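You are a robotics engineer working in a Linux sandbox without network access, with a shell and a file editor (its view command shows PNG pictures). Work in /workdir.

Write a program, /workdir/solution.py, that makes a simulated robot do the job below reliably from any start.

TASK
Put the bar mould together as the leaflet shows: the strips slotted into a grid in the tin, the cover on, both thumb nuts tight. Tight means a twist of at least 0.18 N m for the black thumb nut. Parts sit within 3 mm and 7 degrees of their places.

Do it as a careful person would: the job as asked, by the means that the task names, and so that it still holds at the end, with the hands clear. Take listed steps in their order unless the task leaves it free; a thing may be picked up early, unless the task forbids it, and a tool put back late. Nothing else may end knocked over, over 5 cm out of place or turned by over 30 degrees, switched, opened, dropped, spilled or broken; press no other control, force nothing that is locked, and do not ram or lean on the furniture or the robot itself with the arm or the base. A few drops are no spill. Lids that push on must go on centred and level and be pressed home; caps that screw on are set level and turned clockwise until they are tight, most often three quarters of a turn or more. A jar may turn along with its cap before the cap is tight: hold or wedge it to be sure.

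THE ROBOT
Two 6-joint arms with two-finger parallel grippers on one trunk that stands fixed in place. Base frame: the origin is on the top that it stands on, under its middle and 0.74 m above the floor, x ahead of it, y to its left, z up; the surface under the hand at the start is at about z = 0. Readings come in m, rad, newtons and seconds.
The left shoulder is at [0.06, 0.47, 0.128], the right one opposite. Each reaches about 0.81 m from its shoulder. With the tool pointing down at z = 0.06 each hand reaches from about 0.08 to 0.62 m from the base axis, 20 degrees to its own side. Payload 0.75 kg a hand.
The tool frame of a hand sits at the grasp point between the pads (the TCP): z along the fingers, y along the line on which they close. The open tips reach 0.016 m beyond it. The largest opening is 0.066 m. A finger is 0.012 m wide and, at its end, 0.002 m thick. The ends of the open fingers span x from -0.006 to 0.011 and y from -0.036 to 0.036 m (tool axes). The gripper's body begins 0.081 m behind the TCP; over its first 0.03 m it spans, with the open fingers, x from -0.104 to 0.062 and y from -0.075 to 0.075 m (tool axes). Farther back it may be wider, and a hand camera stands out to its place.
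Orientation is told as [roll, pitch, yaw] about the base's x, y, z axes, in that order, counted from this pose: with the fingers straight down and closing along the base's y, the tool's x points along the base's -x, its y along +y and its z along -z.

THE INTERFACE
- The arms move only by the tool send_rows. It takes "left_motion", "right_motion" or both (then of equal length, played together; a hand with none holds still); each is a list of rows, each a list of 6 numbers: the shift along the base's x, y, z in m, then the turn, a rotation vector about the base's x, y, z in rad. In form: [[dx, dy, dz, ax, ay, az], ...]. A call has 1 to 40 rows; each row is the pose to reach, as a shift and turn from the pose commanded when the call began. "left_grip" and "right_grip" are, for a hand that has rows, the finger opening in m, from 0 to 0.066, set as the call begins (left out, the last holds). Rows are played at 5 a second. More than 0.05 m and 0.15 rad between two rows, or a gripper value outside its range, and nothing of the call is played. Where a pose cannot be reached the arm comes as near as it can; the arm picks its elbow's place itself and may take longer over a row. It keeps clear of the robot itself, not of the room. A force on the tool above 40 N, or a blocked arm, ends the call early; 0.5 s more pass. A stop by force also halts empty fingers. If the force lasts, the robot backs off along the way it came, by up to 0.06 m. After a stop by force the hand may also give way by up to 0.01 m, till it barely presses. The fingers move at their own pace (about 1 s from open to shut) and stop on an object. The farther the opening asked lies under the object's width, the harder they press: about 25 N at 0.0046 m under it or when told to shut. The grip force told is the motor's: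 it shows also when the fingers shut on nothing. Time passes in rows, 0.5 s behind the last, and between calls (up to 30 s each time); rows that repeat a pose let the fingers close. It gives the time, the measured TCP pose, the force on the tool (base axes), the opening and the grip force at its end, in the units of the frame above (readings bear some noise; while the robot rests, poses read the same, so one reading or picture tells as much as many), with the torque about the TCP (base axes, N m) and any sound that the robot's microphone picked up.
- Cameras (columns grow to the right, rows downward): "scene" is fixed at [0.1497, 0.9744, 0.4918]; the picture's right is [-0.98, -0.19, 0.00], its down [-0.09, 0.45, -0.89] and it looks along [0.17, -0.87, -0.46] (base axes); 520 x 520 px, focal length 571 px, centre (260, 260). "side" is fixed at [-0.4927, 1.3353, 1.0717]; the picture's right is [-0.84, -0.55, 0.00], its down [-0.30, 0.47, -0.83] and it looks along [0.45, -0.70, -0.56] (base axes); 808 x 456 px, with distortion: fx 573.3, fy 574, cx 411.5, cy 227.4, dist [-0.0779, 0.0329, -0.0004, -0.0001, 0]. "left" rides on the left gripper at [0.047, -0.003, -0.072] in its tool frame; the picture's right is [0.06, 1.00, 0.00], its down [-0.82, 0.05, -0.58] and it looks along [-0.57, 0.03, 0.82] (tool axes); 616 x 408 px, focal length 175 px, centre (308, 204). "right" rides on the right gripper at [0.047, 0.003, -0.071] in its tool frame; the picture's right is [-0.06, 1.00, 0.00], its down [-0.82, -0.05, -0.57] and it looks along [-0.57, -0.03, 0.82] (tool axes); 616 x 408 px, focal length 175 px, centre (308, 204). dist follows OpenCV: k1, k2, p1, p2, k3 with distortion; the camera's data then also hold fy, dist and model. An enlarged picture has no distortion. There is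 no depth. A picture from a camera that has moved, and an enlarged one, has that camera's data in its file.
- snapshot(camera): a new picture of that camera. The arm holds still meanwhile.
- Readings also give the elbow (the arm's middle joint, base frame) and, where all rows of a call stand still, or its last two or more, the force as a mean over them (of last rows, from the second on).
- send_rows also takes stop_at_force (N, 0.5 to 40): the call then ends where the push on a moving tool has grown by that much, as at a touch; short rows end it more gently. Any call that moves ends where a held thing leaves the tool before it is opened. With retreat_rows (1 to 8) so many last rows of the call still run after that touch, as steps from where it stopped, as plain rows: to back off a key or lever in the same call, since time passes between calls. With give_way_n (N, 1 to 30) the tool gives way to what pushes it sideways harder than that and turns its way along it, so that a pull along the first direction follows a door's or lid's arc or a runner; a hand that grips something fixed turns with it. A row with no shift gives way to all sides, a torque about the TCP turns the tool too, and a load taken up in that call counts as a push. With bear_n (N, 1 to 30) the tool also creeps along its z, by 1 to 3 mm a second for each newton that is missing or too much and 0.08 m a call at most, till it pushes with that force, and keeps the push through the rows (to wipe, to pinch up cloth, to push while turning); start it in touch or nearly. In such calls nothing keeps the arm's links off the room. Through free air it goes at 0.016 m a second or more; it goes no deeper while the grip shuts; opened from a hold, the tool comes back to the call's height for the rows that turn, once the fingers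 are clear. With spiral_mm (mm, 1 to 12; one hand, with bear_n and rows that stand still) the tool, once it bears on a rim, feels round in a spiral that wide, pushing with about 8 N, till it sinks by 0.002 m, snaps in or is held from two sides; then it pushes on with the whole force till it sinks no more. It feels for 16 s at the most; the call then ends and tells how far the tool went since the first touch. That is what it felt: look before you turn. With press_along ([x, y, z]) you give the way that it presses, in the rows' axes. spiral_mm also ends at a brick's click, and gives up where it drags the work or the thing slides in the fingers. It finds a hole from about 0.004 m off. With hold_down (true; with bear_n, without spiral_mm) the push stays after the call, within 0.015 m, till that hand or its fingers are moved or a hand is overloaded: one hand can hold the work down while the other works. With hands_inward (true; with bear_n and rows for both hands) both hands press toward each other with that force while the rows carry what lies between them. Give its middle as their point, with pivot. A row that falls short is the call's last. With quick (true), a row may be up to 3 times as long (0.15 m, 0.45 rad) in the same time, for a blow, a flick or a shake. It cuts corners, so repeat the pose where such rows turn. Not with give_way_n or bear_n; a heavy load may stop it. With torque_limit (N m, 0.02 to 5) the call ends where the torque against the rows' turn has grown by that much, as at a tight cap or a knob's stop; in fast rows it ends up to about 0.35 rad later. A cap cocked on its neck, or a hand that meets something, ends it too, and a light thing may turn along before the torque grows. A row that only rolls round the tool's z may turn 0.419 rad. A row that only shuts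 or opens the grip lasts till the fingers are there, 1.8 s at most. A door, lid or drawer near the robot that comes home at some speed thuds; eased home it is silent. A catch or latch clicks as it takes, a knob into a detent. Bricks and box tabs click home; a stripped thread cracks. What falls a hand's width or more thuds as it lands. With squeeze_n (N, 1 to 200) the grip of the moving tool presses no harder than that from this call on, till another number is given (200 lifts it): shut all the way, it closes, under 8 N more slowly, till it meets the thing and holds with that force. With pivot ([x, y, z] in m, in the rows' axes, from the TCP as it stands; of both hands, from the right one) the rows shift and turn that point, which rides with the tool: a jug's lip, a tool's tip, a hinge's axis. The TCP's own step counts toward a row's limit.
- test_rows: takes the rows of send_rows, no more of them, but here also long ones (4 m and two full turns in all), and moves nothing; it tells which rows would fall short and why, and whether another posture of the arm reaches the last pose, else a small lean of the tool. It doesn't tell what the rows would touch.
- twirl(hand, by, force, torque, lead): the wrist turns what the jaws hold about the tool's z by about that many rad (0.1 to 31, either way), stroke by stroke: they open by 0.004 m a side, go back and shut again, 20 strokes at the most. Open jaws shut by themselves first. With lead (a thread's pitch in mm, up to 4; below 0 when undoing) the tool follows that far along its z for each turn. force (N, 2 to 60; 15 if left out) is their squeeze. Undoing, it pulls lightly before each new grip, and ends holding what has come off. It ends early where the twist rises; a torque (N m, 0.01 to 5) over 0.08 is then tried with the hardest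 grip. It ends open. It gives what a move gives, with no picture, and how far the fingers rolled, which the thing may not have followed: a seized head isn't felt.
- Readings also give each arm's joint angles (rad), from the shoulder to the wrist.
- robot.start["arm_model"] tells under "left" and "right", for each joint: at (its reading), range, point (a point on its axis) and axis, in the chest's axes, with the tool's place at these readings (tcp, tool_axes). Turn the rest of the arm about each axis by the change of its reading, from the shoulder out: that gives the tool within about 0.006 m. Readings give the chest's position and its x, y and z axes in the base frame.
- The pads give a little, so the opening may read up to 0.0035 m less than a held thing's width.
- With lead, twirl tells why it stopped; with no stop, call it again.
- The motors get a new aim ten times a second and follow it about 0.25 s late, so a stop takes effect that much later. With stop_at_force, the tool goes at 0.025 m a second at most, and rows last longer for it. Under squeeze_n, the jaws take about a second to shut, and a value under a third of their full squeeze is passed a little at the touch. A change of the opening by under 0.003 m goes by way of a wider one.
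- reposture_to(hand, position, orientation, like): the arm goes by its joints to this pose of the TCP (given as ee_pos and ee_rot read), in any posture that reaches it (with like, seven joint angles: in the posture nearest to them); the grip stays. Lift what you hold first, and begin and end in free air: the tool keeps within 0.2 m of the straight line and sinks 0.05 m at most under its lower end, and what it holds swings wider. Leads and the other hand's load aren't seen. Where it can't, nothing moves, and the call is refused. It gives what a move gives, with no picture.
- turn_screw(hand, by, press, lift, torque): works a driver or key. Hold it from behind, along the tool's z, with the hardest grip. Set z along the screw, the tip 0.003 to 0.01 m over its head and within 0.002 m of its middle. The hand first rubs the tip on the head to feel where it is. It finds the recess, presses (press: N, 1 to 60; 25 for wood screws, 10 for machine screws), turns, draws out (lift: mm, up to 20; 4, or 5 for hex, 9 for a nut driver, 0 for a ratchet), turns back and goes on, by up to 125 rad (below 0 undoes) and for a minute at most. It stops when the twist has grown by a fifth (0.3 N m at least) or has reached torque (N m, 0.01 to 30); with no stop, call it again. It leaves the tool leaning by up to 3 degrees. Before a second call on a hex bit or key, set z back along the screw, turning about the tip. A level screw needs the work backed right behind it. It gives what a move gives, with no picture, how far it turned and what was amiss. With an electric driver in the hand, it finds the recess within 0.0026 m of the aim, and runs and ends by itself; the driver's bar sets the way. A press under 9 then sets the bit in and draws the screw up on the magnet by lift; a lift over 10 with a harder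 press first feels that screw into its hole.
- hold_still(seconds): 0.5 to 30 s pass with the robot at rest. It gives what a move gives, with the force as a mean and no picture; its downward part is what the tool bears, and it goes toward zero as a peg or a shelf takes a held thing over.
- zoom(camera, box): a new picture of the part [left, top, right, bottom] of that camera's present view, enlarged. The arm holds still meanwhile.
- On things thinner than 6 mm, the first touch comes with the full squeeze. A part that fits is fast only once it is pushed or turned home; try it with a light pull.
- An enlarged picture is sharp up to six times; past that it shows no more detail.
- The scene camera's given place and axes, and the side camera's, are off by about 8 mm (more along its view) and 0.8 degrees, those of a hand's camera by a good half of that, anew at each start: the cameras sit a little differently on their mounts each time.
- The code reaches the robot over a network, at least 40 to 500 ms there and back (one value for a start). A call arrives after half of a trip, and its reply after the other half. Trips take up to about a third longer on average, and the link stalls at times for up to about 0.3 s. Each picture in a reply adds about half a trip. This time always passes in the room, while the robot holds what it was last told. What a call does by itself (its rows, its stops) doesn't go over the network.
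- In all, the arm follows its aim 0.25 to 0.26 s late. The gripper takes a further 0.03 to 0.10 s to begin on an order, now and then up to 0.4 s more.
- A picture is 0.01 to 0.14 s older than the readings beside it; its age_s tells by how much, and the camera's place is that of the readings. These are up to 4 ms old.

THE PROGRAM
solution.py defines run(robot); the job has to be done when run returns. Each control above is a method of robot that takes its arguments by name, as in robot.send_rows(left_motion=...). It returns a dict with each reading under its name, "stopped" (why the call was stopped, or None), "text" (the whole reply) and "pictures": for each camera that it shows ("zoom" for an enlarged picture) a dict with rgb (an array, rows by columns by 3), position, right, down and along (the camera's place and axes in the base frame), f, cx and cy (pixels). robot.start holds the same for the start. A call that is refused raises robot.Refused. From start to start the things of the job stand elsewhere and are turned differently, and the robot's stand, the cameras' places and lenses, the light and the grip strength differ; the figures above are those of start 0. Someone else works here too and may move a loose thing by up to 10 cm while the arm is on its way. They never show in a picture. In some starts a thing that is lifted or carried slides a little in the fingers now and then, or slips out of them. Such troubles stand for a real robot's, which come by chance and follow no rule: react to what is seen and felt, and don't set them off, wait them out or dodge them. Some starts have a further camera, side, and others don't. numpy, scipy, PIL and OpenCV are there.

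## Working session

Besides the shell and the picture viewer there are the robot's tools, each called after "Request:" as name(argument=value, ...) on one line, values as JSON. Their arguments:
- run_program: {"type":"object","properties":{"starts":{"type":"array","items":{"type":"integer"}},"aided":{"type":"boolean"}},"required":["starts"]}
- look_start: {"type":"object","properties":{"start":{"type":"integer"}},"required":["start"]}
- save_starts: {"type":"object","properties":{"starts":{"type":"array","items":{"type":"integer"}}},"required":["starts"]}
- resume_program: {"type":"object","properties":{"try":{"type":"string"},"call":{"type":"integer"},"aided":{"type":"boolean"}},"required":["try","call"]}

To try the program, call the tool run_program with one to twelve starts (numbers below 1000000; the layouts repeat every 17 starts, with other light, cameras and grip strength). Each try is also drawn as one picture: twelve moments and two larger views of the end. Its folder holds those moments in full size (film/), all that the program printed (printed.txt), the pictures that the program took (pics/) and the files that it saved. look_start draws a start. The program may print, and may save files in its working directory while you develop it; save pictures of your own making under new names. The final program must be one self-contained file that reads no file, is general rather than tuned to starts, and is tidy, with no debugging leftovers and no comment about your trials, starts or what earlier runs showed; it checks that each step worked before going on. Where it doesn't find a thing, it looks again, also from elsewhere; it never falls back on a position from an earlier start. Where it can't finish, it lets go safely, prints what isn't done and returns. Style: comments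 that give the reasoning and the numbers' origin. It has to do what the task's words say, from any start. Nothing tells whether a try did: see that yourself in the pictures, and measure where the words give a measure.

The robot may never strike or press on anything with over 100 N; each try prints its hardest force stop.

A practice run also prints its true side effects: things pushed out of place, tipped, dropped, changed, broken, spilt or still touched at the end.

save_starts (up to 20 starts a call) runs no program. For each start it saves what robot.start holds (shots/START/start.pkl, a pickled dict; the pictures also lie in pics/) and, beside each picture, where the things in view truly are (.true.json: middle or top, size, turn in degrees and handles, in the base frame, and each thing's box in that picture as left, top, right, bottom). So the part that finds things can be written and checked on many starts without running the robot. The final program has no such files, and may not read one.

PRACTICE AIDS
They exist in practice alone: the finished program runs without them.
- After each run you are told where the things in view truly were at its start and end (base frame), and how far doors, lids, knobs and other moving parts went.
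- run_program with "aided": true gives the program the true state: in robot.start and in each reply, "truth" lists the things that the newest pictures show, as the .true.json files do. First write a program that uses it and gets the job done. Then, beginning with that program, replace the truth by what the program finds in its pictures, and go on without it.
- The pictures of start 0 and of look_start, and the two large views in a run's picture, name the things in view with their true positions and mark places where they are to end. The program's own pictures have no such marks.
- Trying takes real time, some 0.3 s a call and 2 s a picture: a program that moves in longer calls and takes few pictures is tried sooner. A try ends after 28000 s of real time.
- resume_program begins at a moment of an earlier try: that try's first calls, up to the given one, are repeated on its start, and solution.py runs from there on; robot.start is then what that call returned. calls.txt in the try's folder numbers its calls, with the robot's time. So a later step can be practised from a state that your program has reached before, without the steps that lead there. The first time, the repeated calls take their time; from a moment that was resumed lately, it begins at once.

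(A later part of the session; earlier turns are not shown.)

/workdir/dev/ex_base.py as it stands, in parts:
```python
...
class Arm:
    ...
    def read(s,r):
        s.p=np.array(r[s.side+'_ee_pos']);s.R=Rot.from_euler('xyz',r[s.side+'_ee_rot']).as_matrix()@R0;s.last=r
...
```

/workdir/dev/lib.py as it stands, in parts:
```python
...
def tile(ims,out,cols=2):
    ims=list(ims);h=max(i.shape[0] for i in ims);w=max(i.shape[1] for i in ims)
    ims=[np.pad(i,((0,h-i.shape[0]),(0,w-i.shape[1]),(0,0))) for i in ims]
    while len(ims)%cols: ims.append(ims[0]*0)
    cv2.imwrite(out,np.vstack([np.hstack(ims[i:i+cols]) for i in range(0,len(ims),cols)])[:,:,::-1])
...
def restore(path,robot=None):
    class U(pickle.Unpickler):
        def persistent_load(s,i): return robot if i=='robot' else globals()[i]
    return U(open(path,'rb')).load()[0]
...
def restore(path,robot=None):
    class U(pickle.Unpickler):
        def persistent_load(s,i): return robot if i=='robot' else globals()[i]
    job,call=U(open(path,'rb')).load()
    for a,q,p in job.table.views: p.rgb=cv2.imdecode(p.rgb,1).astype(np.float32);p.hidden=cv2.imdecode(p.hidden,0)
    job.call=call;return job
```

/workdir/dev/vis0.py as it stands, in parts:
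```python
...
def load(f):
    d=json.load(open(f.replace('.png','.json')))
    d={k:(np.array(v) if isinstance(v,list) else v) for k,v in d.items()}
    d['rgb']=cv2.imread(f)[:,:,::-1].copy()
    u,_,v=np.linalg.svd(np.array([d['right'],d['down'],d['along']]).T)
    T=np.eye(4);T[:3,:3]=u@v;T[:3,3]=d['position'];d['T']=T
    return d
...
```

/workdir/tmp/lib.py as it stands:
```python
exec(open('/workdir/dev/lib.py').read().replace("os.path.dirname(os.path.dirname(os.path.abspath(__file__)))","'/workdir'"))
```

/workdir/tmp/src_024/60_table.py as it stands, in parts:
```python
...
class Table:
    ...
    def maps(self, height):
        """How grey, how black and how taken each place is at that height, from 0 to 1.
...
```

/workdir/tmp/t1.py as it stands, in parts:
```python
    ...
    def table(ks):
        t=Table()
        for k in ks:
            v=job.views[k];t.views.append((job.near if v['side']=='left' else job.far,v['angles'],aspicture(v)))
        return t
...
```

Request:
run_program(starts=[213,210,216,220,221,222,223,224,225,226,228,229], aided=true)

```text
start 213: the program ran to its end; ended at 18 s after 12 calls; force stops 0; side effects: none; picture: runs/025_start213/film.png
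truly, at the start (base frame, m): long slotted strip middle [0.241, 0.4, 0.019], turned -90.0 degrees; long slotted strip middle [0.277, 0.4, 0.019], turned -90.0 degrees; long slotted strip middle [0.313, 0.4, 0.019], turned -90.0 degrees; short slotted strip middle [0.349, 0.4, 0.019], turned -90.0 degrees; short slotted strip middle [0.385, 0.4, 0.019], turned -90.0 degrees; short slotted strip middle [0.421, 0.4, 0.019], turned -90.0 degrees; short slotted strip middle [0.457, 0.4, 0.019], turned -90.0 degrees; short slotted strip middle [0.493, 0.4, 0.019], turned -90.0 degrees; bar mould cover middle [0.248, -0.127, 0.016], turned 163.0 degrees; black thumb nut middle [0.471, 0.087, 0.008], turned -81.0 degrees; black thumb nut middle [0.241, 0.103, 0.008], turned -29.0 degrees; bar mould tin middle [0.367, 0.135, 0.032], turned -90.0 degrees; leaflet middle [0.621, 0.087, 0.133], turned -92.0 degrees; dark punch middle [0.367, -0.31, 0.032], turned -90.0 degrees; brass stop pin middle [0.302, -0.31, 0.019], turned -90.0 degrees; thick guide pillar middle [0.437, -0.31, 0.054], turned -90.0 degrees
truly, at the end (base frame, m): long slotted strip middle [0.241, 0.4, 0.019], turned -90.0 degrees; long slotted strip middle [0.277, 0.4, 0.019], turned -90.0 degrees; long slotted strip middle [0.313, 0.4, 0.019], turned -90.0 degrees; short slotted strip middle [0.349, 0.4, 0.019], turned -90.0 degrees; short slotted strip middle [0.385, 0.4, 0.019], turned -90.0 degrees; short slotted strip middle [0.421, 0.4, 0.019], turned -90.0 degrees; short slotted strip middle [0.457, 0.4, 0.019], turned -90.0 degrees; short slotted strip middle [0.493, 0.4, 0.019], turned -90.0 degrees; bar mould cover middle [0.248, -0.127, 0.016], turned 163.0 degrees; black thumb nut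 middle [0.471, 0.087, 0.008], turned -81.0 degrees; black thumb nut middle [0.241, 0.103, 0.008], turned -29.0 degrees; thick guide pillar middle [0.437, -0.31, 0.054], turned -90.0 degrees; dark punch middle [0.367, -0.31, 0.032], turned -90.0 degrees; bar mould tin middle [0.367, 0.135, 0.032], turned -90.0 degrees; leaflet middle [0.621, 0.087, 0.133], turned -92.0 degrees; brass stop pin middle [0.302, -0.31, 0.019], turned -90.0 degrees
Trouble: the right arm does not reach [ 0.3  -0.42  0.25]
Trouble: the right arm does not reach [ 0.3  -0.42  0.25]
Trouble: the right arm does not reach [ 0.3  -0.42  0.25]
Trouble: the right arm does not reach [ 0.28 -0.09  0.22]
Trouble: the right arm does not reach [ 0.37 -0.23  0.22]
Trouble: the right arm does not reach [ 0.2  -0.27  0.22]
Trouble: the right arm does not reach [ 0.3  -0.42  0.25]
Trouble: the right arm does not reach [ 0.3  -0.42  0.25]
Trouble: the right arm does not reach [ 0.3  -0.42  0.25]
Trouble: the right arm does not reach [ 0.3  -0.42  0.25]
Trouble: the right arm does not reach [ 0.3  -0.42  0.25]
Trouble: the right arm does not reach [ 0.3  -0.42  0.25]
Not done: strip 1 is not in its place
Not done: strip 2 is not in its place
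Not done: strip 3 is not in its place
Not done: strip 4 is not in its place
Not done: strip 5 is not in its place
Not done: strip 6 is not in its place
Not done: strip 7 is not in its place
Not done: strip 8 is not in its place
Not done: the cover is not in its place
Not done: thumb nut 1 is not in its place
Not done: thumb nut 2 is not in its place
Not done: thumb nut 1 is not tight
Not done: thumb nut 2 is not tight
calls 13 real 14

start 210: the program ran to its end; ended at 1123 s after 656 calls; force stops 0; side effects: none; picture: runs/025_start210/film.png
truly, at the start (base frame, m): long slotted strip middle [0.241, 0.4, 0.019], turned -90.0 degrees; long slotted strip middle [0.277, 0.4, 0.019], turned -90.0 degrees; long slotted strip middle [0.313, 0.4, 0.019], turned -90.0 degrees; short slotted strip middle [0.349, 0.4, 0.019], turned -90.0 degrees; short slotted strip middle [0.385, 0.4, 0.019], turned -90.0 degrees; short slotted strip middle [0.421, 0.4, 0.019], turned -90.0 degrees; short slotted strip middle [0.457, 0.4, 0.019], turned -90.0 degrees; short slotted strip middle [0.493, 0.4, 0.019], turned -90.0 degrees; bar mould cover middle [0.37, -0.169, 0.016], turned -2.0 degrees; black thumb nut middle [0.161, 0.049, 0.008], turned 12.0 degrees; black thumb nut middle [0.444, -0.035, 0.008], turned 174.0 degrees; thin guide pillar middle [0.437, -0.37, 0.054], turned -90.0 degrees; dark punch middle [0.367, -0.37, 0.032], turned -90.0 degrees; thick guide pillar middle [0.437, -0.31, 0.054], turned -90.0 degrees; brass stop pin middle [0.302, -0.37, 0.019], turned -90.0 degrees; dark punch middle [0.367, -0.31, 0.032], turned -90.0 degrees
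truly, at the end (base frame, m): long slotted strip middle [0.336, 0.135, 0.025], turned -90.0 degrees; long slotted strip middle [0.368, 0.135, 0.025], turned -90.0 degrees; long slotted strip middle [0.4, 0.135, 0.025], turned -90.0 degrees; short slotted strip middle [0.368, 0.071, 0.025], turned 0.0 degrees; short slotted strip middle [0.368, 0.102, 0.025], turned 0.0 degrees; short slotted strip middle [0.368, 0.135, 0.025], turned 0.0 degrees; short slotted strip middle [0.368, 0.167, 0.025], turned 0.0 degrees; short slotted strip middle [0.368, 0.199, 0.025], turned 0.0 degrees; bar mould cover middle [0.369, 0.134, 0.058], turned -90.0 degrees; black thumb nut middle [0.368, 0.249, 0.052], turned 27.0 degrees; black thumb nut middle [0.367, 0.021, 0.052], turned -146.0 degrees; dark punch middle [0.367, -0.37, 0.032], turned -90.0 degrees; brass stop pin middle [0.302, -0.37, 0.019], turned -90.0 degrees; dark punch middle [0.367, -0.31, 0.032], turned -90.0 degrees; round die middle [0.247, -0.465, 0.014], turned -90.0 degrees; thin guide pillar middle [0.437, -0.37, 0.054], turned -90.0 degrees
strip 1 is in its place
strip 2 is in its place
strip 3 is in its place
strip 4 is in its place
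strip 5 is in its place
strip 6 is in its place
strip 7 is in its place
strip 8 is in its place
the cover is in its place
Trouble: thumb nut 1 is not where it was
thumb nut 1 is in its place
thumb nut 2 is in its place
thumb nut 1 is tight
thumb nut 2 is tight
calls 657 real 1397

start 216: the program ran to its end; ended at 935 s after 597 calls; force stops 0; side effects: none; picture: runs/025_start216/film.png
truly, at the start (base frame, m): long slotted strip middle [0.241, 0.4, 0.019], turned -90.0 degrees; long slotted strip middle [0.277, 0.4, 0.019], turned -90.0 degrees; long slotted strip middle [0.313, 0.4, 0.019], turned -90.0 degrees; short slotted strip middle [0.349, 0.4, 0.019], turned -90.0 degrees; short slotted strip middle [0.385, 0.4, 0.019], turned -90.0 degrees; short slotted strip middle [0.421, 0.4, 0.019], turned -90.0 degrees; short slotted strip middle [0.457, 0.4, 0.019], turned -90.0 degrees; short slotted strip middle [0.493, 0.4, 0.019], turned -90.0 degrees; bar mould cover middle [0.227, -0.112, 0.016], turned 166.0 degrees; black thumb nut middle [0.177, 0.087, 0.008], turned -34.0 degrees; black thumb nut middle [0.483, 0.074, 0.008], turned -150.0 degrees; thin guide pillar middle [0.437, -0.37, 0.054], turned -90.0 degrees; dark punch middle [0.367, -0.37, 0.032], turned -90.0 degrees; thick guide pillar middle [0.437, -0.31, 0.054], turned -90.0 degrees; brass stop pin middle [0.302, -0.37, 0.019], turned -90.0 degrees; dark punch middle [0.367, -0.31, 0.032], turned -90.0 degrees
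truly, at the end (base frame, m): long slotted strip middle [0.336, 0.134, 0.025], turned -90.0 degrees; long slotted strip middle [0.368, 0.134, 0.025], turned -90.0 degrees; long slotted strip middle [0.4, 0.134, 0.025], turned -90.0 degrees; short slotted strip middle [0.367, 0.069, 0.025], turned 0.0 degrees; short slotted strip middle [0.368, 0.102, 0.025], turned 0.0 degrees; short slotted strip middle [0.368, 0.134, 0.025], turned 0.0 degrees; short slotted strip middle [0.368, 0.165, 0.025], turned 0.0 degrees; short slotted strip middle [0.368, 0.198, 0.025], turned 0.0 degrees; bar mould cover middle [0.368, 0.134, 0.058], turned 90.0 degrees; black thumb nut middle [0.368, 0.248, 0.052], turned -17.0 degrees; black thumb nut middle [0.368, 0.02, 0.052], turned 175.0 degrees; dark punch middle [0.367, -0.37, 0.032], turned -90.0 degrees; brass stop pin middle [0.302, -0.37, 0.019], turned -90.0 degrees; round die middle [0.247, -0.465, 0.014], turned -90.0 degrees; dark punch middle [0.367, -0.31, 0.032], turned -90.0 degrees; thin guide pillar middle [0.437, -0.37, 0.054], turned -90.0 degrees
strip 1 is in its place
strip 2 is in its place
strip 3 is in its place
strip 4 is in its place
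strip 5 is in its place
strip 6 is in its place
strip 7 is in its place
strip 8 is in its place
the cover is in its place
thumb nut 1 is in its place
thumb nut 2 is in its place
thumb nut 1 is tight
thumb nut 2 is tight
calls 598 real 1158

start 220: the program ran to its end; ended at 156 s after 107 calls; force stops 0; side effects: none; picture: runs/025_start220/film.png
truly, at the start (base frame, m): long slotted strip middle [0.241, 0.4, 0.019], turned -90.0 degrees; long slotted strip middle [0.277, 0.4, 0.019], turned -90.0 degrees; long slotted strip middle [0.313, 0.4, 0.019], turned -90.0 degrees; short slotted strip middle [0.349, 0.4, 0.019], turned -90.0 degrees; short slotted strip middle [0.385, 0.4, 0.019], turned -90.0 degrees; short slotted strip middle [0.421, 0.4, 0.019], turned -90.0 degrees; short slotted strip middle [0.457, 0.4, 0.019], turned -90.0 degrees; short slotted strip middle [0.493, 0.4, 0.019], turned -90.0 degrees; bar mould cover middle [0.389, -0.147, 0.016], turned 2.0 degrees; black thumb nut middle [0.231, -0.019, 0.008], turned 92.0 degrees; black thumb nut middle [0.217, 0.198, 0.008], turned 89.0 degrees; thin guide pillar middle [0.437, -0.37, 0.054], turned -90.0 degrees; dark punch middle [0.367, -0.37, 0.032], turned -90.0 degrees; thick guide pillar middle [0.437, -0.31, 0.054], turned -90.0 degrees; brass stop pin middle [0.302, -0.37, 0.019], turned -90.0 degrees; dark punch middle [0.367, -0.31, 0.032], turned -90.0 degrees
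truly, at the end (base frame, m): long slotted strip middle [0.241, 0.4, 0.019], turned -90.0 degrees; long slotted strip middle [0.335, 0.135, 0.025], turned -90.0 degrees; long slotted strip middle [0.367, 0.135, 0.025], turned -90.0 degrees; short slotted strip middle [0.349, 0.4, 0.019], turned -90.0 degrees; short slotted strip middle [0.385, 0.4, 0.019], turned -90.0 degrees; short slotted strip middle [0.421, 0.4, 0.019], turned -90.0 degrees; short slotted strip middle [0.457, 0.4, 0.019], turned -90.0 degrees; short slotted strip middle [0.493, 0.4, 0.019], turned -90.0 degrees; bar mould cover middle [0.389, -0.147, 0.016], turned 2.0 degrees; black thumb nut middle [0.231, -0.019, 0.008], turned 92.0 degrees; black thumb nut middle [0.217, 0.198, 0.008], turned 89.0 degrees; dark punch middle [0.367, -0.37, 0.032], turned -90.0 degrees; brass stop pin middle [0.302, -0.37, 0.019], turned -90.0 degrees; dark punch middle [0.367, -0.31, 0.032], turned -90.0 degrees; round die middle [0.247, -0.465, 0.014], turned -90.0 degrees; thin guide pillar middle [0.437, -0.37, 0.054], turned -90.0 degrees
strip 1 is in its place
strip 2 is in its place
Trouble: strip 3 is not where it was
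Trouble: strip 3 is not where it was
Trouble: strip 3 is not where it was
Trouble: strip 3 is not where it was
Trouble: strip 3 is not where it was
Trouble: strip 3 is not where it was
Not done: strip 3 is not in its place
Not done: strip 4 is not in its place
Not done: strip 5 is not in its place
Not done: strip 6 is not in its place
Not done: strip 7 is not in its place
Not done: strip 8 is not in its place
Not done: the cover is not in its place
Not done: thumb nut 1 is not in its place
Not done: thumb nut 2 is not in its place
Not done: thumb nut 1 is not tight
Not done: thumb nut 2 is not tight
calls 108 real 146

start 221: the program ran to its end; ended at 1026 s after 547 calls; force stops 0; side effects: none; picture: runs/025_start221/film.png
truly, at the start (base frame, m): long slotted strip middle [0.241, 0.45, 0.019], turned -90.0 degrees; long slotted strip middle [0.277, 0.45, 0.019], turned -90.0 degrees; long slotted strip middle [0.313, 0.45, 0.019], turned -90.0 degrees; short slotted strip middle [0.349, 0.45, 0.019], turned -90.0 degrees; short slotted strip middle [0.385, 0.45, 0.019], turned -90.0 degrees; short slotted strip middle [0.421, 0.45, 0.019], turned -90.0 degrees; short slotted strip middle [0.457, 0.45, 0.019], turned -90.0 degrees; short slotted strip middle [0.493, 0.45, 0.019], turned -90.0 degrees; bar mould cover middle [0.232, -0.113, 0.016], turned 164.0 degrees; black thumb nut middle [0.21, 0.03, 0.008], turned 109.0 degrees; black thumb nut middle [0.487, 0.105, 0.008], turned 39.0 degrees; bar mould tin middle [0.367, 0.185, 0.032], turned -90.0 degrees; dark punch middle [0.367, -0.26, 0.032], turned -90.0 degrees; brass stop pin middle [0.302, -0.26, 0.019], turned -90.0 degrees; thick guide pillar middle [0.437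, -0.26, 0.054], turned -90.0 degrees; dark punch middle [0.367, -0.32, 0.032], turned -90.0 degrees
truly, at the end (base frame, m): long slotted strip middle [0.336, 0.184, 0.025], turned -90.0 degrees; long slotted strip middle [0.368, 0.184, 0.025], turned -90.0 degrees; long slotted strip middle [0.399, 0.184, 0.025], turned -90.0 degrees; short slotted strip middle [0.367, 0.12, 0.025], turned 0.0 degrees; short slotted strip middle [0.367, 0.151, 0.025], turned 0.0 degrees; short slotted strip middle [0.367, 0.183, 0.025], turned 0.0 degrees; short slotted strip middle [0.368, 0.215, 0.025], turned 0.0 degrees; short slotted strip middle [0.368, 0.247, 0.025], turned 0.0 degrees; bar mould cover middle [0.367, 0.185, 0.058], turned 90.0 degrees; black thumb nut middle [0.367, 0.298, 0.052], turned 130.0 degrees; black thumb nut middle [0.367, 0.07, 0.052], turned 15.0 degrees; dark punch middle [0.367, -0.32, 0.032], turned -90.0 degrees; round die middle [0.247, -0.415, 0.014], turned -90.0 degrees; round die middle [0.247, -0.47, 0.014], turned -90.0 degrees; brass stop pin middle [0.302, -0.32, 0.019], turned -90.0 degrees; thin guide pillar middle [0.437, -0.32, 0.054], turned -90.0 degrees
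strip 1 is in its place
strip 2 is in its place
strip 3 is in its place
strip 4 is in its place
strip 5 is in its place
strip 6 is in its place
strip 7 is in its place
strip 8 is in its place
the cover is in its place
thumb nut 1 is in its place
thumb nut 2 is in its place
thumb nut 1 is tight
thumb nut 2 is tight
calls 548 real 1223

start 222: the program ran to its end; ended at 982 s after 582 calls; force stops 0; side effects: none; picture: runs/025_start222/film.png
truly, at the start (base frame, m): long slotted strip middle [0.241, 0.45, 0.019], turned -90.0 degrees; long slotted strip middle [0.277, 0.45, 0.019], turned -90.0 degrees; long slotted strip middle [0.313, 0.45, 0.019], turned -90.0 degrees; short slotted strip middle [0.349, 0.45, 0.019], turned -90.0 degrees; short slotted strip middle [0.385, 0.45, 0.019], turned -90.0 degrees; short slotted strip middle [0.421, 0.45, 0.019], turned -90.0 degrees; short slotted strip middle [0.457, 0.45, 0.019], turned -90.0 degrees; short slotted strip middle [0.493, 0.45, 0.019], turned -90.0 degrees; bar mould cover middle [0.37, -0.118, 0.016], turned 173.0 degrees; black thumb nut middle [0.161, 0.216, 0.008], turned -145.0 degrees; black thumb nut middle [0.496, 0.137, 0.008], turned 48.0 degrees; silver stripper bar middle [0.452, -0.545, 0.016], turned -90.0 degrees; thin guide pillar middle [0.437, -0.32, 0.054], turned -90.0 degrees; dark punch middle [0.367, -0.32, 0.032], turned -90.0 degrees; blue punch plate middle [0.512, -0.545, 0.017], turned -90.0 degrees; round die middle [0.247, -0.47, 0.014], turned -90.0 degrees
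truly, at the end (base frame, m): long slotted strip middle [0.336, 0.184, 0.025], turned -90.0 degrees; long slotted strip middle [0.368, 0.184, 0.025], turned -90.0 degrees; long slotted strip middle [0.4, 0.184, 0.025], turned -90.0 degrees; short slotted strip middle [0.368, 0.12, 0.025], turned 0.0 degrees; short slotted strip middle [0.368, 0.152, 0.025], turned 0.0 degrees; short slotted strip middle [0.368, 0.184, 0.025], turned 0.0 degrees; short slotted strip middle [0.369, 0.217, 0.025], turned 0.0 degrees; short slotted strip middle [0.369, 0.249, 0.025], turned 0.0 degrees; bar mould cover middle [0.369, 0.185, 0.058], turned -90.0 degrees; black thumb nut middle [0.368, 0.07, 0.052], turned -124.0 degrees; black thumb nut middle [0.368, 0.298, 0.052], turned -172.0 degrees; dark punch middle [0.367, -0.32, 0.032], turned -90.0 degrees; round die middle [0.247, -0.415, 0.014], turned -90.0 degrees; round die middle [0.247, -0.47, 0.014], turned -90.0 degrees; brass stop pin middle [0.302, -0.32, 0.019], turned -90.0 degrees; thin guide pillar middle [0.437, -0.32, 0.054], turned -90.0 degrees
strip 1 is in its place
strip 2 is in its place
strip 3 is in its place
strip 4 is in its place
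strip 5 is in its place
strip 6 is in its place
strip 7 is in its place
strip 8 is in its place
the cover is in its place
thumb nut 1 is in its place
Trouble: thumb nut 2 is not where it was
thumb nut 2 is in its place
thumb nut 1 is tight
thumb nut 2 is tight
calls 583 real 1167

start 223: the program ran to its end; ended at 969 s after 596 calls; force stops 0; side effects: none; picture: runs/025_start223/film.png
truly, at the start (base frame, m): long slotted strip middle [0.241, 0.4, 0.019], turned -90.0 degrees; long slotted strip middle [0.277, 0.4, 0.019], turned -90.0 degrees; long slotted strip middle [0.313, 0.4, 0.019], turned -90.0 degrees; short slotted strip middle [0.349, 0.4, 0.019], turned -90.0 degrees; short slotted strip middle [0.385, 0.4, 0.019], turned -90.0 degrees; short slotted strip middle [0.421, 0.4, 0.019], turned -90.0 degrees; short slotted strip middle [0.457, 0.4, 0.019], turned -90.0 degrees; short slotted strip middle [0.493, 0.4, 0.019], turned -90.0 degrees; bar mould cover middle [0.308, -0.135, 0.016], turned -1.0 degrees; black thumb nut middle [0.251, 0.202, 0.008], turned -87.0 degrees; black thumb nut middle [0.191, 0.079, 0.008], turned 57.0 degrees; bar mould tin middle [0.367, 0.135, 0.032], turned -90.0 degrees; dark punch middle [0.367, -0.31, 0.032], turned -90.0 degrees; brass stop pin middle [0.302, -0.31, 0.019], turned -90.0 degrees; leaflet middle [0.627, 0.111, 0.133], turned -88.0 degrees; thick guide pillar middle [0.437, -0.31, 0.054], turned -90.0 degrees
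truly, at the end (base frame, m): long slotted strip middle [0.335, 0.135, 0.025], turned -90.0 degrees; long slotted strip middle [0.367, 0.135, 0.025], turned -90.0 degrees; long slotted strip middle [0.4, 0.134, 0.025], turned -90.0 degrees; short slotted strip middle [0.367, 0.07, 0.025], turned 0.0 degrees; short slotted strip middle [0.367, 0.102, 0.025], turned 0.0 degrees; short slotted strip middle [0.368, 0.134, 0.025], turned 0.0 degrees; short slotted strip middle [0.368, 0.166, 0.025], turned 0.0 degrees; short slotted strip middle [0.368, 0.198, 0.025], turned 0.0 degrees; bar mould cover middle [0.368, 0.134, 0.058], turned -90.0 degrees; black thumb nut middle [0.367, 0.021, 0.052], turned -128.0 degrees; black thumb nut middle [0.368, 0.249, 0.052], turned 74.0 degrees; dark punch middle [0.367, -0.37, 0.032], turned -90.0 degrees; brass stop pin middle [0.302, -0.37, 0.019], turned -90.0 degrees; round die middle [0.247, -0.465, 0.014], turned -90.0 degrees; dark punch middle [0.367, -0.31, 0.032], turned -90.0 degrees; thin guide pillar middle [0.437, -0.37, 0.054], turned -90.0 degrees
strip 1 is in its place
strip 2 is in its place
strip 3 is in its place
strip 4 is in its place
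strip 5 is in its place
strip 6 is in its place
strip 7 is in its place
strip 8 is in its place
the cover is in its place
thumb nut 1 is in its place
thumb nut 2 is in its place
Trouble: the left arm fell short
Trouble: the left arm fell short
thumb nut 1 is tight
thumb nut 2 is tight
calls 597 real 1168

start 224: the program ran to its end; ended at 1041 s after 668 calls; force stops 0; side effects: none; picture: runs/025_start224/film.png
truly, at the start (base frame, m): long slotted strip middle [0.241, 0.4, 0.019], turned -90.0 degrees; long slotted strip middle [0.277, 0.4, 0.019], turned -90.0 degrees; long slotted strip middle [0.313, 0.4, 0.019], turned -90.0 degrees; short slotted strip middle [0.349, 0.4, 0.019], turned -90.0 degrees; short slotted strip middle [0.385, 0.4, 0.019], turned -90.0 degrees; short slotted strip middle [0.421, 0.4, 0.019], turned -90.0 degrees; short slotted strip middle [0.457, 0.4, 0.019], turned -90.0 degrees; short slotted strip middle [0.493, 0.4, 0.019], turned -90.0 degrees; bar mould cover middle [0.243, -0.135, 0.016], turned -14.0 degrees; black thumb nut middle [0.194, 0.134, 0.008], turned 177.0 degrees; black thumb nut middle [0.457, -0.128, 0.008], turned 77.0 degrees; bar mould tin middle [0.367, 0.135, 0.032], turned -90.0 degrees; dark punch middle [0.367, -0.31, 0.032], turned -90.0 degrees; brass stop pin middle [0.302, -0.31, 0.019], turned -90.0 degrees; leaflet middle [0.633, 0.093, 0.133], turned -90.0 degrees; thick guide pillar middle [0.437, -0.31, 0.054], turned -90.0 degrees
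truly, at the end (base frame, m): long slotted strip middle [0.336, 0.135, 0.025], turned -90.0 degrees; long slotted strip middle [0.368, 0.135, 0.025], turned -90.0 degrees; long slotted strip middle [0.4, 0.135, 0.025], turned -90.0 degrees; short slotted strip middle [0.368, 0.071, 0.025], turned 0.0 degrees; short slotted strip middle [0.368, 0.102, 0.025], turned 0.0 degrees; short slotted strip middle [0.368, 0.135, 0.025], turned 0.0 degrees; short slotted strip middle [0.368, 0.166, 0.025], turned 0.0 degrees; short slotted strip middle [0.368, 0.199, 0.025], turned 0.0 degrees; bar mould cover middle [0.369, 0.135, 0.058], turned 90.0 degrees; black thumb nut middle [0.368, 0.249, 0.052], turned -162.0 degrees; black thumb nut middle [0.368, 0.021, 0.052], turned 126.0 degrees; dark punch middle [0.367, -0.37, 0.032], turned -90.0 degrees; brass stop pin middle [0.302, -0.37, 0.019], turned -90.0 degrees; round die middle [0.247, -0.465, 0.014], turned -90.0 degrees; dark punch middle [0.367, -0.31, 0.032], turned -90.0 degrees; thin guide pillar middle [0.437, -0.37, 0.054], turned -90.0 degrees
strip 1 is in its place
strip 2 is in its place
strip 3 is in its place
strip 4 is in its place
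strip 5 is in its place
strip 6 is in its place
strip 7 is in its place
strip 8 is in its place
Trouble: the cover is not where it was
Trouble: the cover is not in the fingers
the cover is in its place
thumb nut 1 is in its place
thumb nut 2 is in its place
thumb nut 1 is tight
thumb nut 2 is tight
calls 669 real 1333

start 225: the program ran to its end; ended at 1549 s after 751 calls; force stops 0; side effects: bm cover is still touched; picture: runs/025_start225/film.png
truly, at the start (base frame, m): long slotted strip middle [0.241, 0.4, 0.019], turned -90.0 degrees; long slotted strip middle [0.277, 0.4, 0.019], turned -90.0 degrees; long slotted strip middle [0.313, 0.4, 0.019], turned -90.0 degrees; short slotted strip middle [0.349, 0.4, 0.019], turned -90.0 degrees; short slotted strip middle [0.385, 0.4, 0.019], turned -90.0 degrees; short slotted strip middle [0.421, 0.4, 0.019], turned -90.0 degrees; short slotted strip middle [0.457, 0.4, 0.019], turned -90.0 degrees; short slotted strip middle [0.493, 0.4, 0.019], turned -90.0 degrees; bar mould cover middle [0.363, -0.156, 0.016], turned 3.0 degrees; black thumb nut middle [0.489, 0.234, 0.008], turned 169.0 degrees; black thumb nut middle [0.422, -0.024, 0.008], turned -166.0 degrees; thin guide pillar middle [0.437, -0.37, 0.054], turned -90.0 degrees; dark punch middle [0.367, -0.37, 0.032], turned -90.0 degrees; thick guide pillar middle [0.437, -0.31, 0.054], turned -90.0 degrees; brass stop pin middle [0.302, -0.37, 0.019], turned -90.0 degrees; dark punch middle [0.367, -0.31, 0.032], turned -90.0 degrees
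truly, at the end (base frame, m): long slotted strip middle [0.336, 0.134, 0.025], turned -90.0 degrees; long slotted strip middle [0.368, 0.134, 0.025], turned -90.0 degrees; long slotted strip middle [0.4, 0.134, 0.025], turned -90.0 degrees; short slotted strip middle [0.368, 0.071, 0.025], turned 0.0 degrees; short slotted strip middle [0.368, 0.102, 0.025], turned 0.0 degrees; short slotted strip middle [0.368, 0.134, 0.025], turned 0.0 degrees; short slotted strip middle [0.368, 0.166, 0.025], turned 0.0 degrees; short slotted strip middle [0.368, 0.198, 0.025], turned 0.0 degrees; bar mould cover middle [0.111, 0.061, 0.04], turned 86.0 degrees; black thumb nut middle [0.489, 0.234, 0.008], turned 169.0 degrees; black thumb nut middle [0.422, -0.024, 0.008], turned -166.0 degrees; dark punch middle [0.367, -0.37, 0.032], turned -90.0 degrees; brass stop pin middle [0.302, -0.37, 0.019], turned -90.0 degrees; round die middle [0.247, -0.465, 0.014], turned -90.0 degrees; round die middle [0.247, -0.52, 0.014], turned -90.0 degrees; dark punch middle [0.367, -0.31, 0.032], turned -90.0 degrees
strip 1 is in its place
strip 2 is in its place
strip 3 is in its place
strip 4 is in its place
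strip 5 is in its place
strip 6 is in its place
strip 7 is in its place
strip 8 is in its place
Trouble: the cover is not where it was
Trouble: the cover does not go in
Trouble: the cover was not found
Trouble: the cover was not found
Trouble: the cover was not found
Trouble: the cover was not found
Not done: the cover is not in its place
Not done: thumb nut 1 is not in its place
Not done: thumb nut 2 is not in its place
Not done: thumb nut 1 is not tight
Not done: thumb nut 2 is not tight
calls 752 real 1604

start 226: the program ran to its end; ended at 1151 s after 633 calls; force stops 0; side effects: none; picture: runs/025_start226/film.png
truly, at the start (base frame, m): long slotted strip middle [0.241, 0.4, 0.019], turned -90.0 degrees; long slotted strip middle [0.277, 0.4, 0.019], turned -90.0 degrees; long slotted strip middle [0.313, 0.4, 0.019], turned -90.0 degrees; short slotted strip middle [0.349, 0.4, 0.019], turned -90.0 degrees; short slotted strip middle [0.385, 0.4, 0.019], turned -90.0 degrees; short slotted strip middle [0.421, 0.4, 0.019], turned -90.0 degrees; short slotted strip middle [0.457, 0.4, 0.019], turned -90.0 degrees; short slotted strip middle [0.493, 0.4, 0.019], turned -90.0 degrees; bar mould cover middle [0.201, -0.153, 0.016], turned 157.0 degrees; black thumb nut middle [0.14, 0.346, 0.008], turned -3.0 degrees; black thumb nut middle [0.228, 0.026, 0.008], turned -42.0 degrees; thin guide pillar middle [0.437, -0.37, 0.054], turned -90.0 degrees; dark punch middle [0.367, -0.37, 0.032], turned -90.0 degrees; thick guide pillar middle [0.437, -0.31, 0.054], turned -90.0 degrees; brass stop pin middle [0.302, -0.37, 0.019], turned -90.0 degrees; dark punch middle [0.367, -0.31, 0.032], turned -90.0 degrees
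truly, at the end (base frame, m): long slotted strip middle [0.336, 0.134, 0.025], turned -90.0 degrees; long slotted strip middle [0.368, 0.134, 0.025], turned -90.0 degrees; long slotted strip middle [0.4, 0.134, 0.025], turned -90.0 degrees; short slotted strip middle [0.368, 0.07, 0.025], turned 0.0 degrees; short slotted strip middle [0.368, 0.101, 0.025], turned 0.0 degrees; short slotted strip middle [0.368, 0.133, 0.025], turned 0.0 degrees; short slotted strip middle [0.368, 0.165, 0.025], turned 0.0 degrees; short slotted strip middle [0.368, 0.198, 0.025], turned 0.0 degrees; bar mould cover middle [0.369, 0.134, 0.058], turned 90.0 degrees; black thumb nut middle [0.368, 0.02, 0.052], turned -173.0 degrees; black thumb nut middle [0.368, 0.248, 0.052], turned -24.0 degrees; dark punch middle [0.367, -0.37, 0.032], turned -90.0 degrees; brass stop pin middle [0.302, -0.37, 0.019], turned -90.0 degrees; dark punch middle [0.367, -0.31, 0.032], turned -90.0 degrees; thin guide pillar middle [0.437, -0.37, 0.054], turned -90.0 degrees; round die middle [0.247, -0.465, 0.014], turned -90.0 degrees
strip 1 is in its place
strip 2 is in its place
strip 3 is in its place
strip 4 is in its place
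strip 5 is in its place
strip 6 is in its place
strip 7 is in its place
strip 8 is in its place
the cover is in its place
thumb nut 1 is in its place
thumb nut 2 is in its place
thumb nut 1 is tight
thumb nut 2 is tight
calls 634 real 1342

start 228: the program ran to its end; ended at 1055 s after 640 calls; force stops 0; side effects: none; picture: runs/025_start228/film.png
truly, at the start (base frame, m): long slotted strip middle [0.241, 0.4, 0.019], turned -90.0 degrees; long slotted strip middle [0.277, 0.4, 0.019], turned -90.0 degrees; long slotted strip middle [0.313, 0.4, 0.019], turned -90.0 degrees; short slotted strip middle [0.349, 0.4, 0.019], turned -90.0 degrees; short slotted strip middle [0.385, 0.4, 0.019], turned -90.0 degrees; short slotted strip middle [0.421, 0.4, 0.019], turned -90.0 degrees; short slotted strip middle [0.457, 0.4, 0.019], turned -90.0 degrees; short slotted strip middle [0.493, 0.4, 0.019], turned -90.0 degrees; bar mould cover middle [0.442, -0.158, 0.016], turned 12.0 degrees; black thumb nut middle [0.036, 0.265, 0.008], turned 164.0 degrees; black thumb nut middle [0.233, 0.185, 0.008], turned 3.0 degrees; thin guide pillar middle [0.437, -0.37, 0.054], turned -90.0 degrees; dark punch middle [0.367, -0.37, 0.032], turned -90.0 degrees; thick guide pillar middle [0.437, -0.31, 0.054], turned -90.0 degrees; brass stop pin middle [0.302, -0.37, 0.019], turned -90.0 degrees; dark punch middle [0.367, -0.31, 0.032], turned -90.0 degrees
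truly, at the end (base frame, m): long slotted strip middle [0.336, 0.134, 0.025], turned -90.0 degrees; long slotted strip middle [0.368, 0.134, 0.025], turned -90.0 degrees; long slotted strip middle [0.4, 0.134, 0.025], turned -90.0 degrees; short slotted strip middle [0.368, 0.07, 0.025], turned 0.0 degrees; short slotted strip middle [0.368, 0.102, 0.025], turned 0.0 degrees; short slotted strip middle [0.368, 0.134, 0.025], turned 0.0 degrees; short slotted strip middle [0.367, 0.165, 0.025], turned 0.0 degrees; short slotted strip middle [0.368, 0.198, 0.025], turned 0.0 degrees; bar mould cover middle [0.367, 0.135, 0.058], turned 90.0 degrees; black thumb nut middle [0.367, 0.02, 0.052], turned 178.0 degrees; black thumb nut middle [0.368, 0.248, 0.052], turned 18.0 degrees; dark punch middle [0.367, -0.37, 0.032], turned -90.0 degrees; brass stop pin middle [0.302, -0.37, 0.019], turned -90.0 degrees; round die middle [0.247, -0.465, 0.014], turned -90.0 degrees; dark punch middle [0.367, -0.31, 0.032], turned -90.0 degrees; thin guide pillar middle [0.437, -0.37, 0.054], turned -90.0 degrees
strip 1 is in its place
strip 2 is in its place
strip 3 is in its place
strip 4 is in its place
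strip 5 is in its place
strip 6 is in its place
strip 7 is in its place
strip 8 is in its place
the cover is in its place
thumb nut 1 is in its place
Trouble: thumb nut 2 is not where it was
thumb nut 2 is in its place
thumb nut 1 is tight
thumb nut 2 is tight
calls 641 real 1281

start 229: the program ran to its end; ended at 870 s after 558 calls; force stops 0; side effects: none; picture: runs/025_start229/film.png
truly, at the start (base frame, m): long slotted strip middle [0.241, 0.45, 0.019], turned -90.0 degrees; long slotted strip middle [0.277, 0.45, 0.019], turned -90.0 degrees; long slotted strip middle [0.313, 0.45, 0.019], turned -90.0 degrees; short slotted strip middle [0.349, 0.45, 0.019], turned -90.0 degrees; short slotted strip middle [0.385, 0.45, 0.019], turned -90.0 degrees; short slotted strip middle [0.421, 0.45, 0.019], turned -90.0 degrees; short slotted strip middle [0.457, 0.45, 0.019], turned -90.0 degrees; short slotted strip middle [0.493, 0.45, 0.019], turned -90.0 degrees; bar mould cover middle [0.253, -0.098, 0.016], turned -139.0 degrees; black thumb nut middle [0.241, 0.21, 0.008], turned 69.0 degrees; black thumb nut middle [0.481, 0.179, 0.008], turned -52.0 degrees; silver stripper bar middle [0.452, -0.545, 0.016], turned -90.0 degrees; thin guide pillar middle [0.437, -0.32, 0.054], turned -90.0 degrees; dark punch middle [0.367, -0.32, 0.032], turned -90.0 degrees; blue punch plate middle [0.512, -0.545, 0.017], turned -90.0 degrees; round die middle [0.247, -0.47, 0.014], turned -90.0 degrees
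truly, at the end (base frame, m): long slotted strip middle [0.335, 0.185, 0.025], turned -90.0 degrees; long slotted strip middle [0.368, 0.185, 0.025], turned -90.0 degrees; long slotted strip middle [0.399, 0.185, 0.025], turned -90.0 degrees; short slotted strip middle [0.367, 0.12, 0.025], turned 0.0 degrees; short slotted strip middle [0.367, 0.153, 0.025], turned 0.0 degrees; short slotted strip middle [0.367, 0.185, 0.025], turned 0.0 degrees; short slotted strip middle [0.367, 0.217, 0.025], turned 180.0 degrees; short slotted strip middle [0.367, 0.249, 0.025], turned 180.0 degrees; bar mould cover middle [0.369, 0.184, 0.058], turned -90.0 degrees; black thumb nut middle [0.367, 0.071, 0.052], turned 106.0 degrees; black thumb nut middle [0.368, 0.299, 0.052], turned 89.0 degrees; round die middle [0.247, -0.415, 0.014], turned -90.0 degrees; dark punch middle [0.367, -0.32, 0.032], turned -90.0 degrees; round die middle [0.247, -0.47, 0.014], turned -90.0 degrees; brass stop pin middle [0.302, -0.32, 0.019], turned -90.0 degrees; thin guide pillar middle [0.437, -0.32, 0.054], turned -90.0 degrees
strip 1 is in its place
strip 2 is in its place
strip 3 is in its place
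strip 4 is in its place
strip 5 is in its place
strip 6 is in its place
strip 7 is in its place
strip 8 is in its place
Trouble: stopped in row 10 (right hand): the held thing left the tool; the commanded pose is now the measured one
the cover is in its place
thumb nut 1 is in its place
thumb nut 2 is in its place
thumb nut 1 is tight
thumb nut 2 is tight
calls 559 real 1062
```

```bash
cd /workdir && cat runs/025_start213/calls.txt | cut -c1-330 | head -8; echo; ./t 025 220 'find the rack' 'pick strip 2' 'see|match|>>>' | cut -c1-170 | head -24; ./t 025 220 'pick strip 3' '' 'see|TROUB|plan ->' | head -8
```

```text
1 1.5 s reposture_to
2 4.5 s reposture_to
3 6.1 s reposture_to
4 7.2 s reposture_to
5 8.8 s reposture_to
6 9.9 s reposture_to
7 11.5 s reposture_to
8 12.6 s reposture_to

#12 >>> find the rack clock 25.7
#12 match -> (([402., 376., 34.]), -90)
#14 see l the tin NO 41/67 tw [0.3 3.3 -0.7 1.6 -1.2 -1.5] st [14.6 -4.1 -0.1 -0.2 0.6 -1.8] 
#14 match -> (([398., 402., 34.]), 90)
#14 see l the rack OK 311/416 cr 37/86 tw [3. 0.6 -3.8 4.3 -0.2 -2.5] st [3.4 -2.1 -0.4 -0.1 0.1 -0.7] 
#14 >>> plan strip 1 clock 30.5
#16 >>> pick strip 1 clock 30.5
#18 see l strip 1 OK 58/68 cr 14/24 tw [-1.3 -1. -0.5 -1.4 8.8 0.1] st [-0.8 -0.7 -0.2 0. 2.8 -0.1] TRUE-B [1.5 -4.7 0.7] yaw -0.1 tilt 0/0.2
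#20 see l strip 1 OK 46/55 cr 11/20 tw [-0.8 -0.4 0.3 -0.7 -1.5 -0.3] st [-1. -0.5 -0.3 0. 2.3 -0.2] TRUE-B [1.8 -4. 0.8] yaw -0.1 tilt 0/0.2
#22 see l strip 1 OK 36/42 cr 10/16 tw [-0.3 0.1 0.1 -0.3 0.3 -2.1] st [-1.2 -0.3 -0.3 0. 2.3 -1.7] TRUE-B [1.9 -3.6 0.8] yaw -0.1 tilt 0/0.2
#26 see l the tin NO 0/0 tw [0. 0. 0. 0. 0. 0.] st [13.6 -6.8 0.2 -0.4 0.3 3.2] 
#26 >>> lower strip 1 clock 48.1
#29 see l the tin OK 85/87 tw [-0.2 -0.2 -0.3 1.2 0.1 -1.3] st [13.7 -7.6 0.2 -0.5 0.4 6.4] TRUE-B [-0.6 -4.7 -0.2] yaw -0.4 tilt 0/0.0
#37 see l the tin OK 59/59 tw [-0. 0.1 -0.2 0.4 -0.4 0.] st [13.8 -7.7 0.2 -0.4 0.4 6.7] TRUE-B [-0.7 -4.8 -0.2] yaw -0.4 tilt 0/0.0
#40 >>> let_go strip 1 the tin clock 70.8
#44 see l the tin OK 89/89 tw [0. 0.2 -0.2 0.4 -0.8 -0.6] st [13.8 -7.7 0.2 -0.5 0.4 6.7] TRUE-B [-0.7 -4.8 -0.2] yaw -0.4 tilt 0/0.0
#45 >>> plan strip 2 clock 78.3
#86 see l strip 3 NO 32/68 cr 4/24 tw [-0. 0. 1.1 0.1 -5.3 0.9] st [0. 0. 0. 0. 0. 0.] TRUE-B [1.9 -5.2 0.5] yaw -0.3 tilt 0/0.1
#86 TROUBLE strip 3 is not where it was
#88 plan -> ((([-8.9, 0. , 2.3]), 0), (0.35), (([0., -32., -1.]), 0))
#90 see l strip 3 NO 33/68 cr 5/24 tw [-0.1 -0.2 1. 0. -6.6 0.8] st [0. 0. 0. 0. 0. 0.] TRUE-B [1.9 -5.2 0.5] yaw -0.3 tilt 0/0.1
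#90 TROUBLE strip 3 is not where it was
#92 plan -> ((([-8.9, 0. , 2.3]), 0), (0.35), (([0., -32., -1.]), 0))
#94 see l strip 3 NO 33/68 cr 5/24 tw [-0.2 0.1 0.4 0.2 -7.2 1.2] st [0. 0. 0. 0. 0. 0.] TRUE-B [1.9 -5.2 0.5] yaw -0.3 tilt 0/0.1
#94 TROUBLE strip 3 is not where it was
```

```bash
cd /workdir && cat > tmp/a.py <<'E'
exec(open('tmp/lib.py').read())
L=pickle.load(open('runs/025_start213/log.pkl','rb'))
for n,kw,r in L[1:5]: print(n,kw,r['right_ee_pos'],r['right_joint angles'],r['stopped'],[l for l in r['text'].split('\n') if not l.startswith(('left','right','chest','clock'))])
job=restore('runs/025_start220/ck_strip_1.pkl')
m=job.table.maps(job.rack.shape.height)
im=np.hstack([(x[130:350,450:650]*255).astype(np.uint8) for x in (m[0],m[2])])
im=cv2.resize(im,None,fx=1.8,fy=1.8)
ov=cv2.imread('runs/025_start220/ov0014.jpg')
tile([ov[:,:,::-1],np.dstack([im]*3)],'tmp/m.png')
E
python3 tmp/a.py
```

```text
reposture_to {'hand': 'left', 'position': [0.3, 0.42308999999999997, 0.25], 'orientation': [0, 0, 0], 'like': [0.19321184746295375, -0.3754356295444419, 0.0, 1.8777364405189134, 7.863451975320519e-05, 1.6401417563411305, 0.19233064447632434]} [0.289, 0.0065, 0.2191] [1.122, 0.902, 0.0, 0.14, 0.0, 2.114, 1.119] None []
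reposture_to {'hand': 'right', 'position': [0.3, -0.42291, 0.25], 'orientation': [0, 0, 0], 'like': [0.19326374433532964, -0.37565890105093164, 0.0, 1.8780659187052726, 8.455462412549909e-05, 1.6399742656186225, 0.19252778816540245]} [0.3883, -0.0803, 0.2586] [0.871, 0.878, 0.0, 0.03, 0.0, 2.213, 0.874] None []
reposture_to {'hand': 'left', 'position': [0.3, 0.42308999999999997, 0.25], 'orientation': [0, 0, 0], 'like': [0.19321184746295375, -0.3754356295444419, 0.0, 1.8777364405189134, 7.863451975320519e-05, 1.6401417563411305, 0.19233064447632434]} [0.388, -0.0805, 0.2594] [0.871, 0.876, 0.0, 0.03, 0.0, 2.213, 0.874] None []
reposture_to {'hand': 'right', 'position': [0.3, -0.42291, 0.25], 'orientation': [0, 0, 0], 'like': [0.19326374433532964, -0.37565890105093164, 0.0, 1.8780659187052726, 8.455462412549909e-05, 1.6399742656186225, 0.19252778816540245]} [0.3879, -0.0805, 0.2598] [0.871, 0.876, 0.0, 0.03, 0.0, 2.213, 0.874] None []
```

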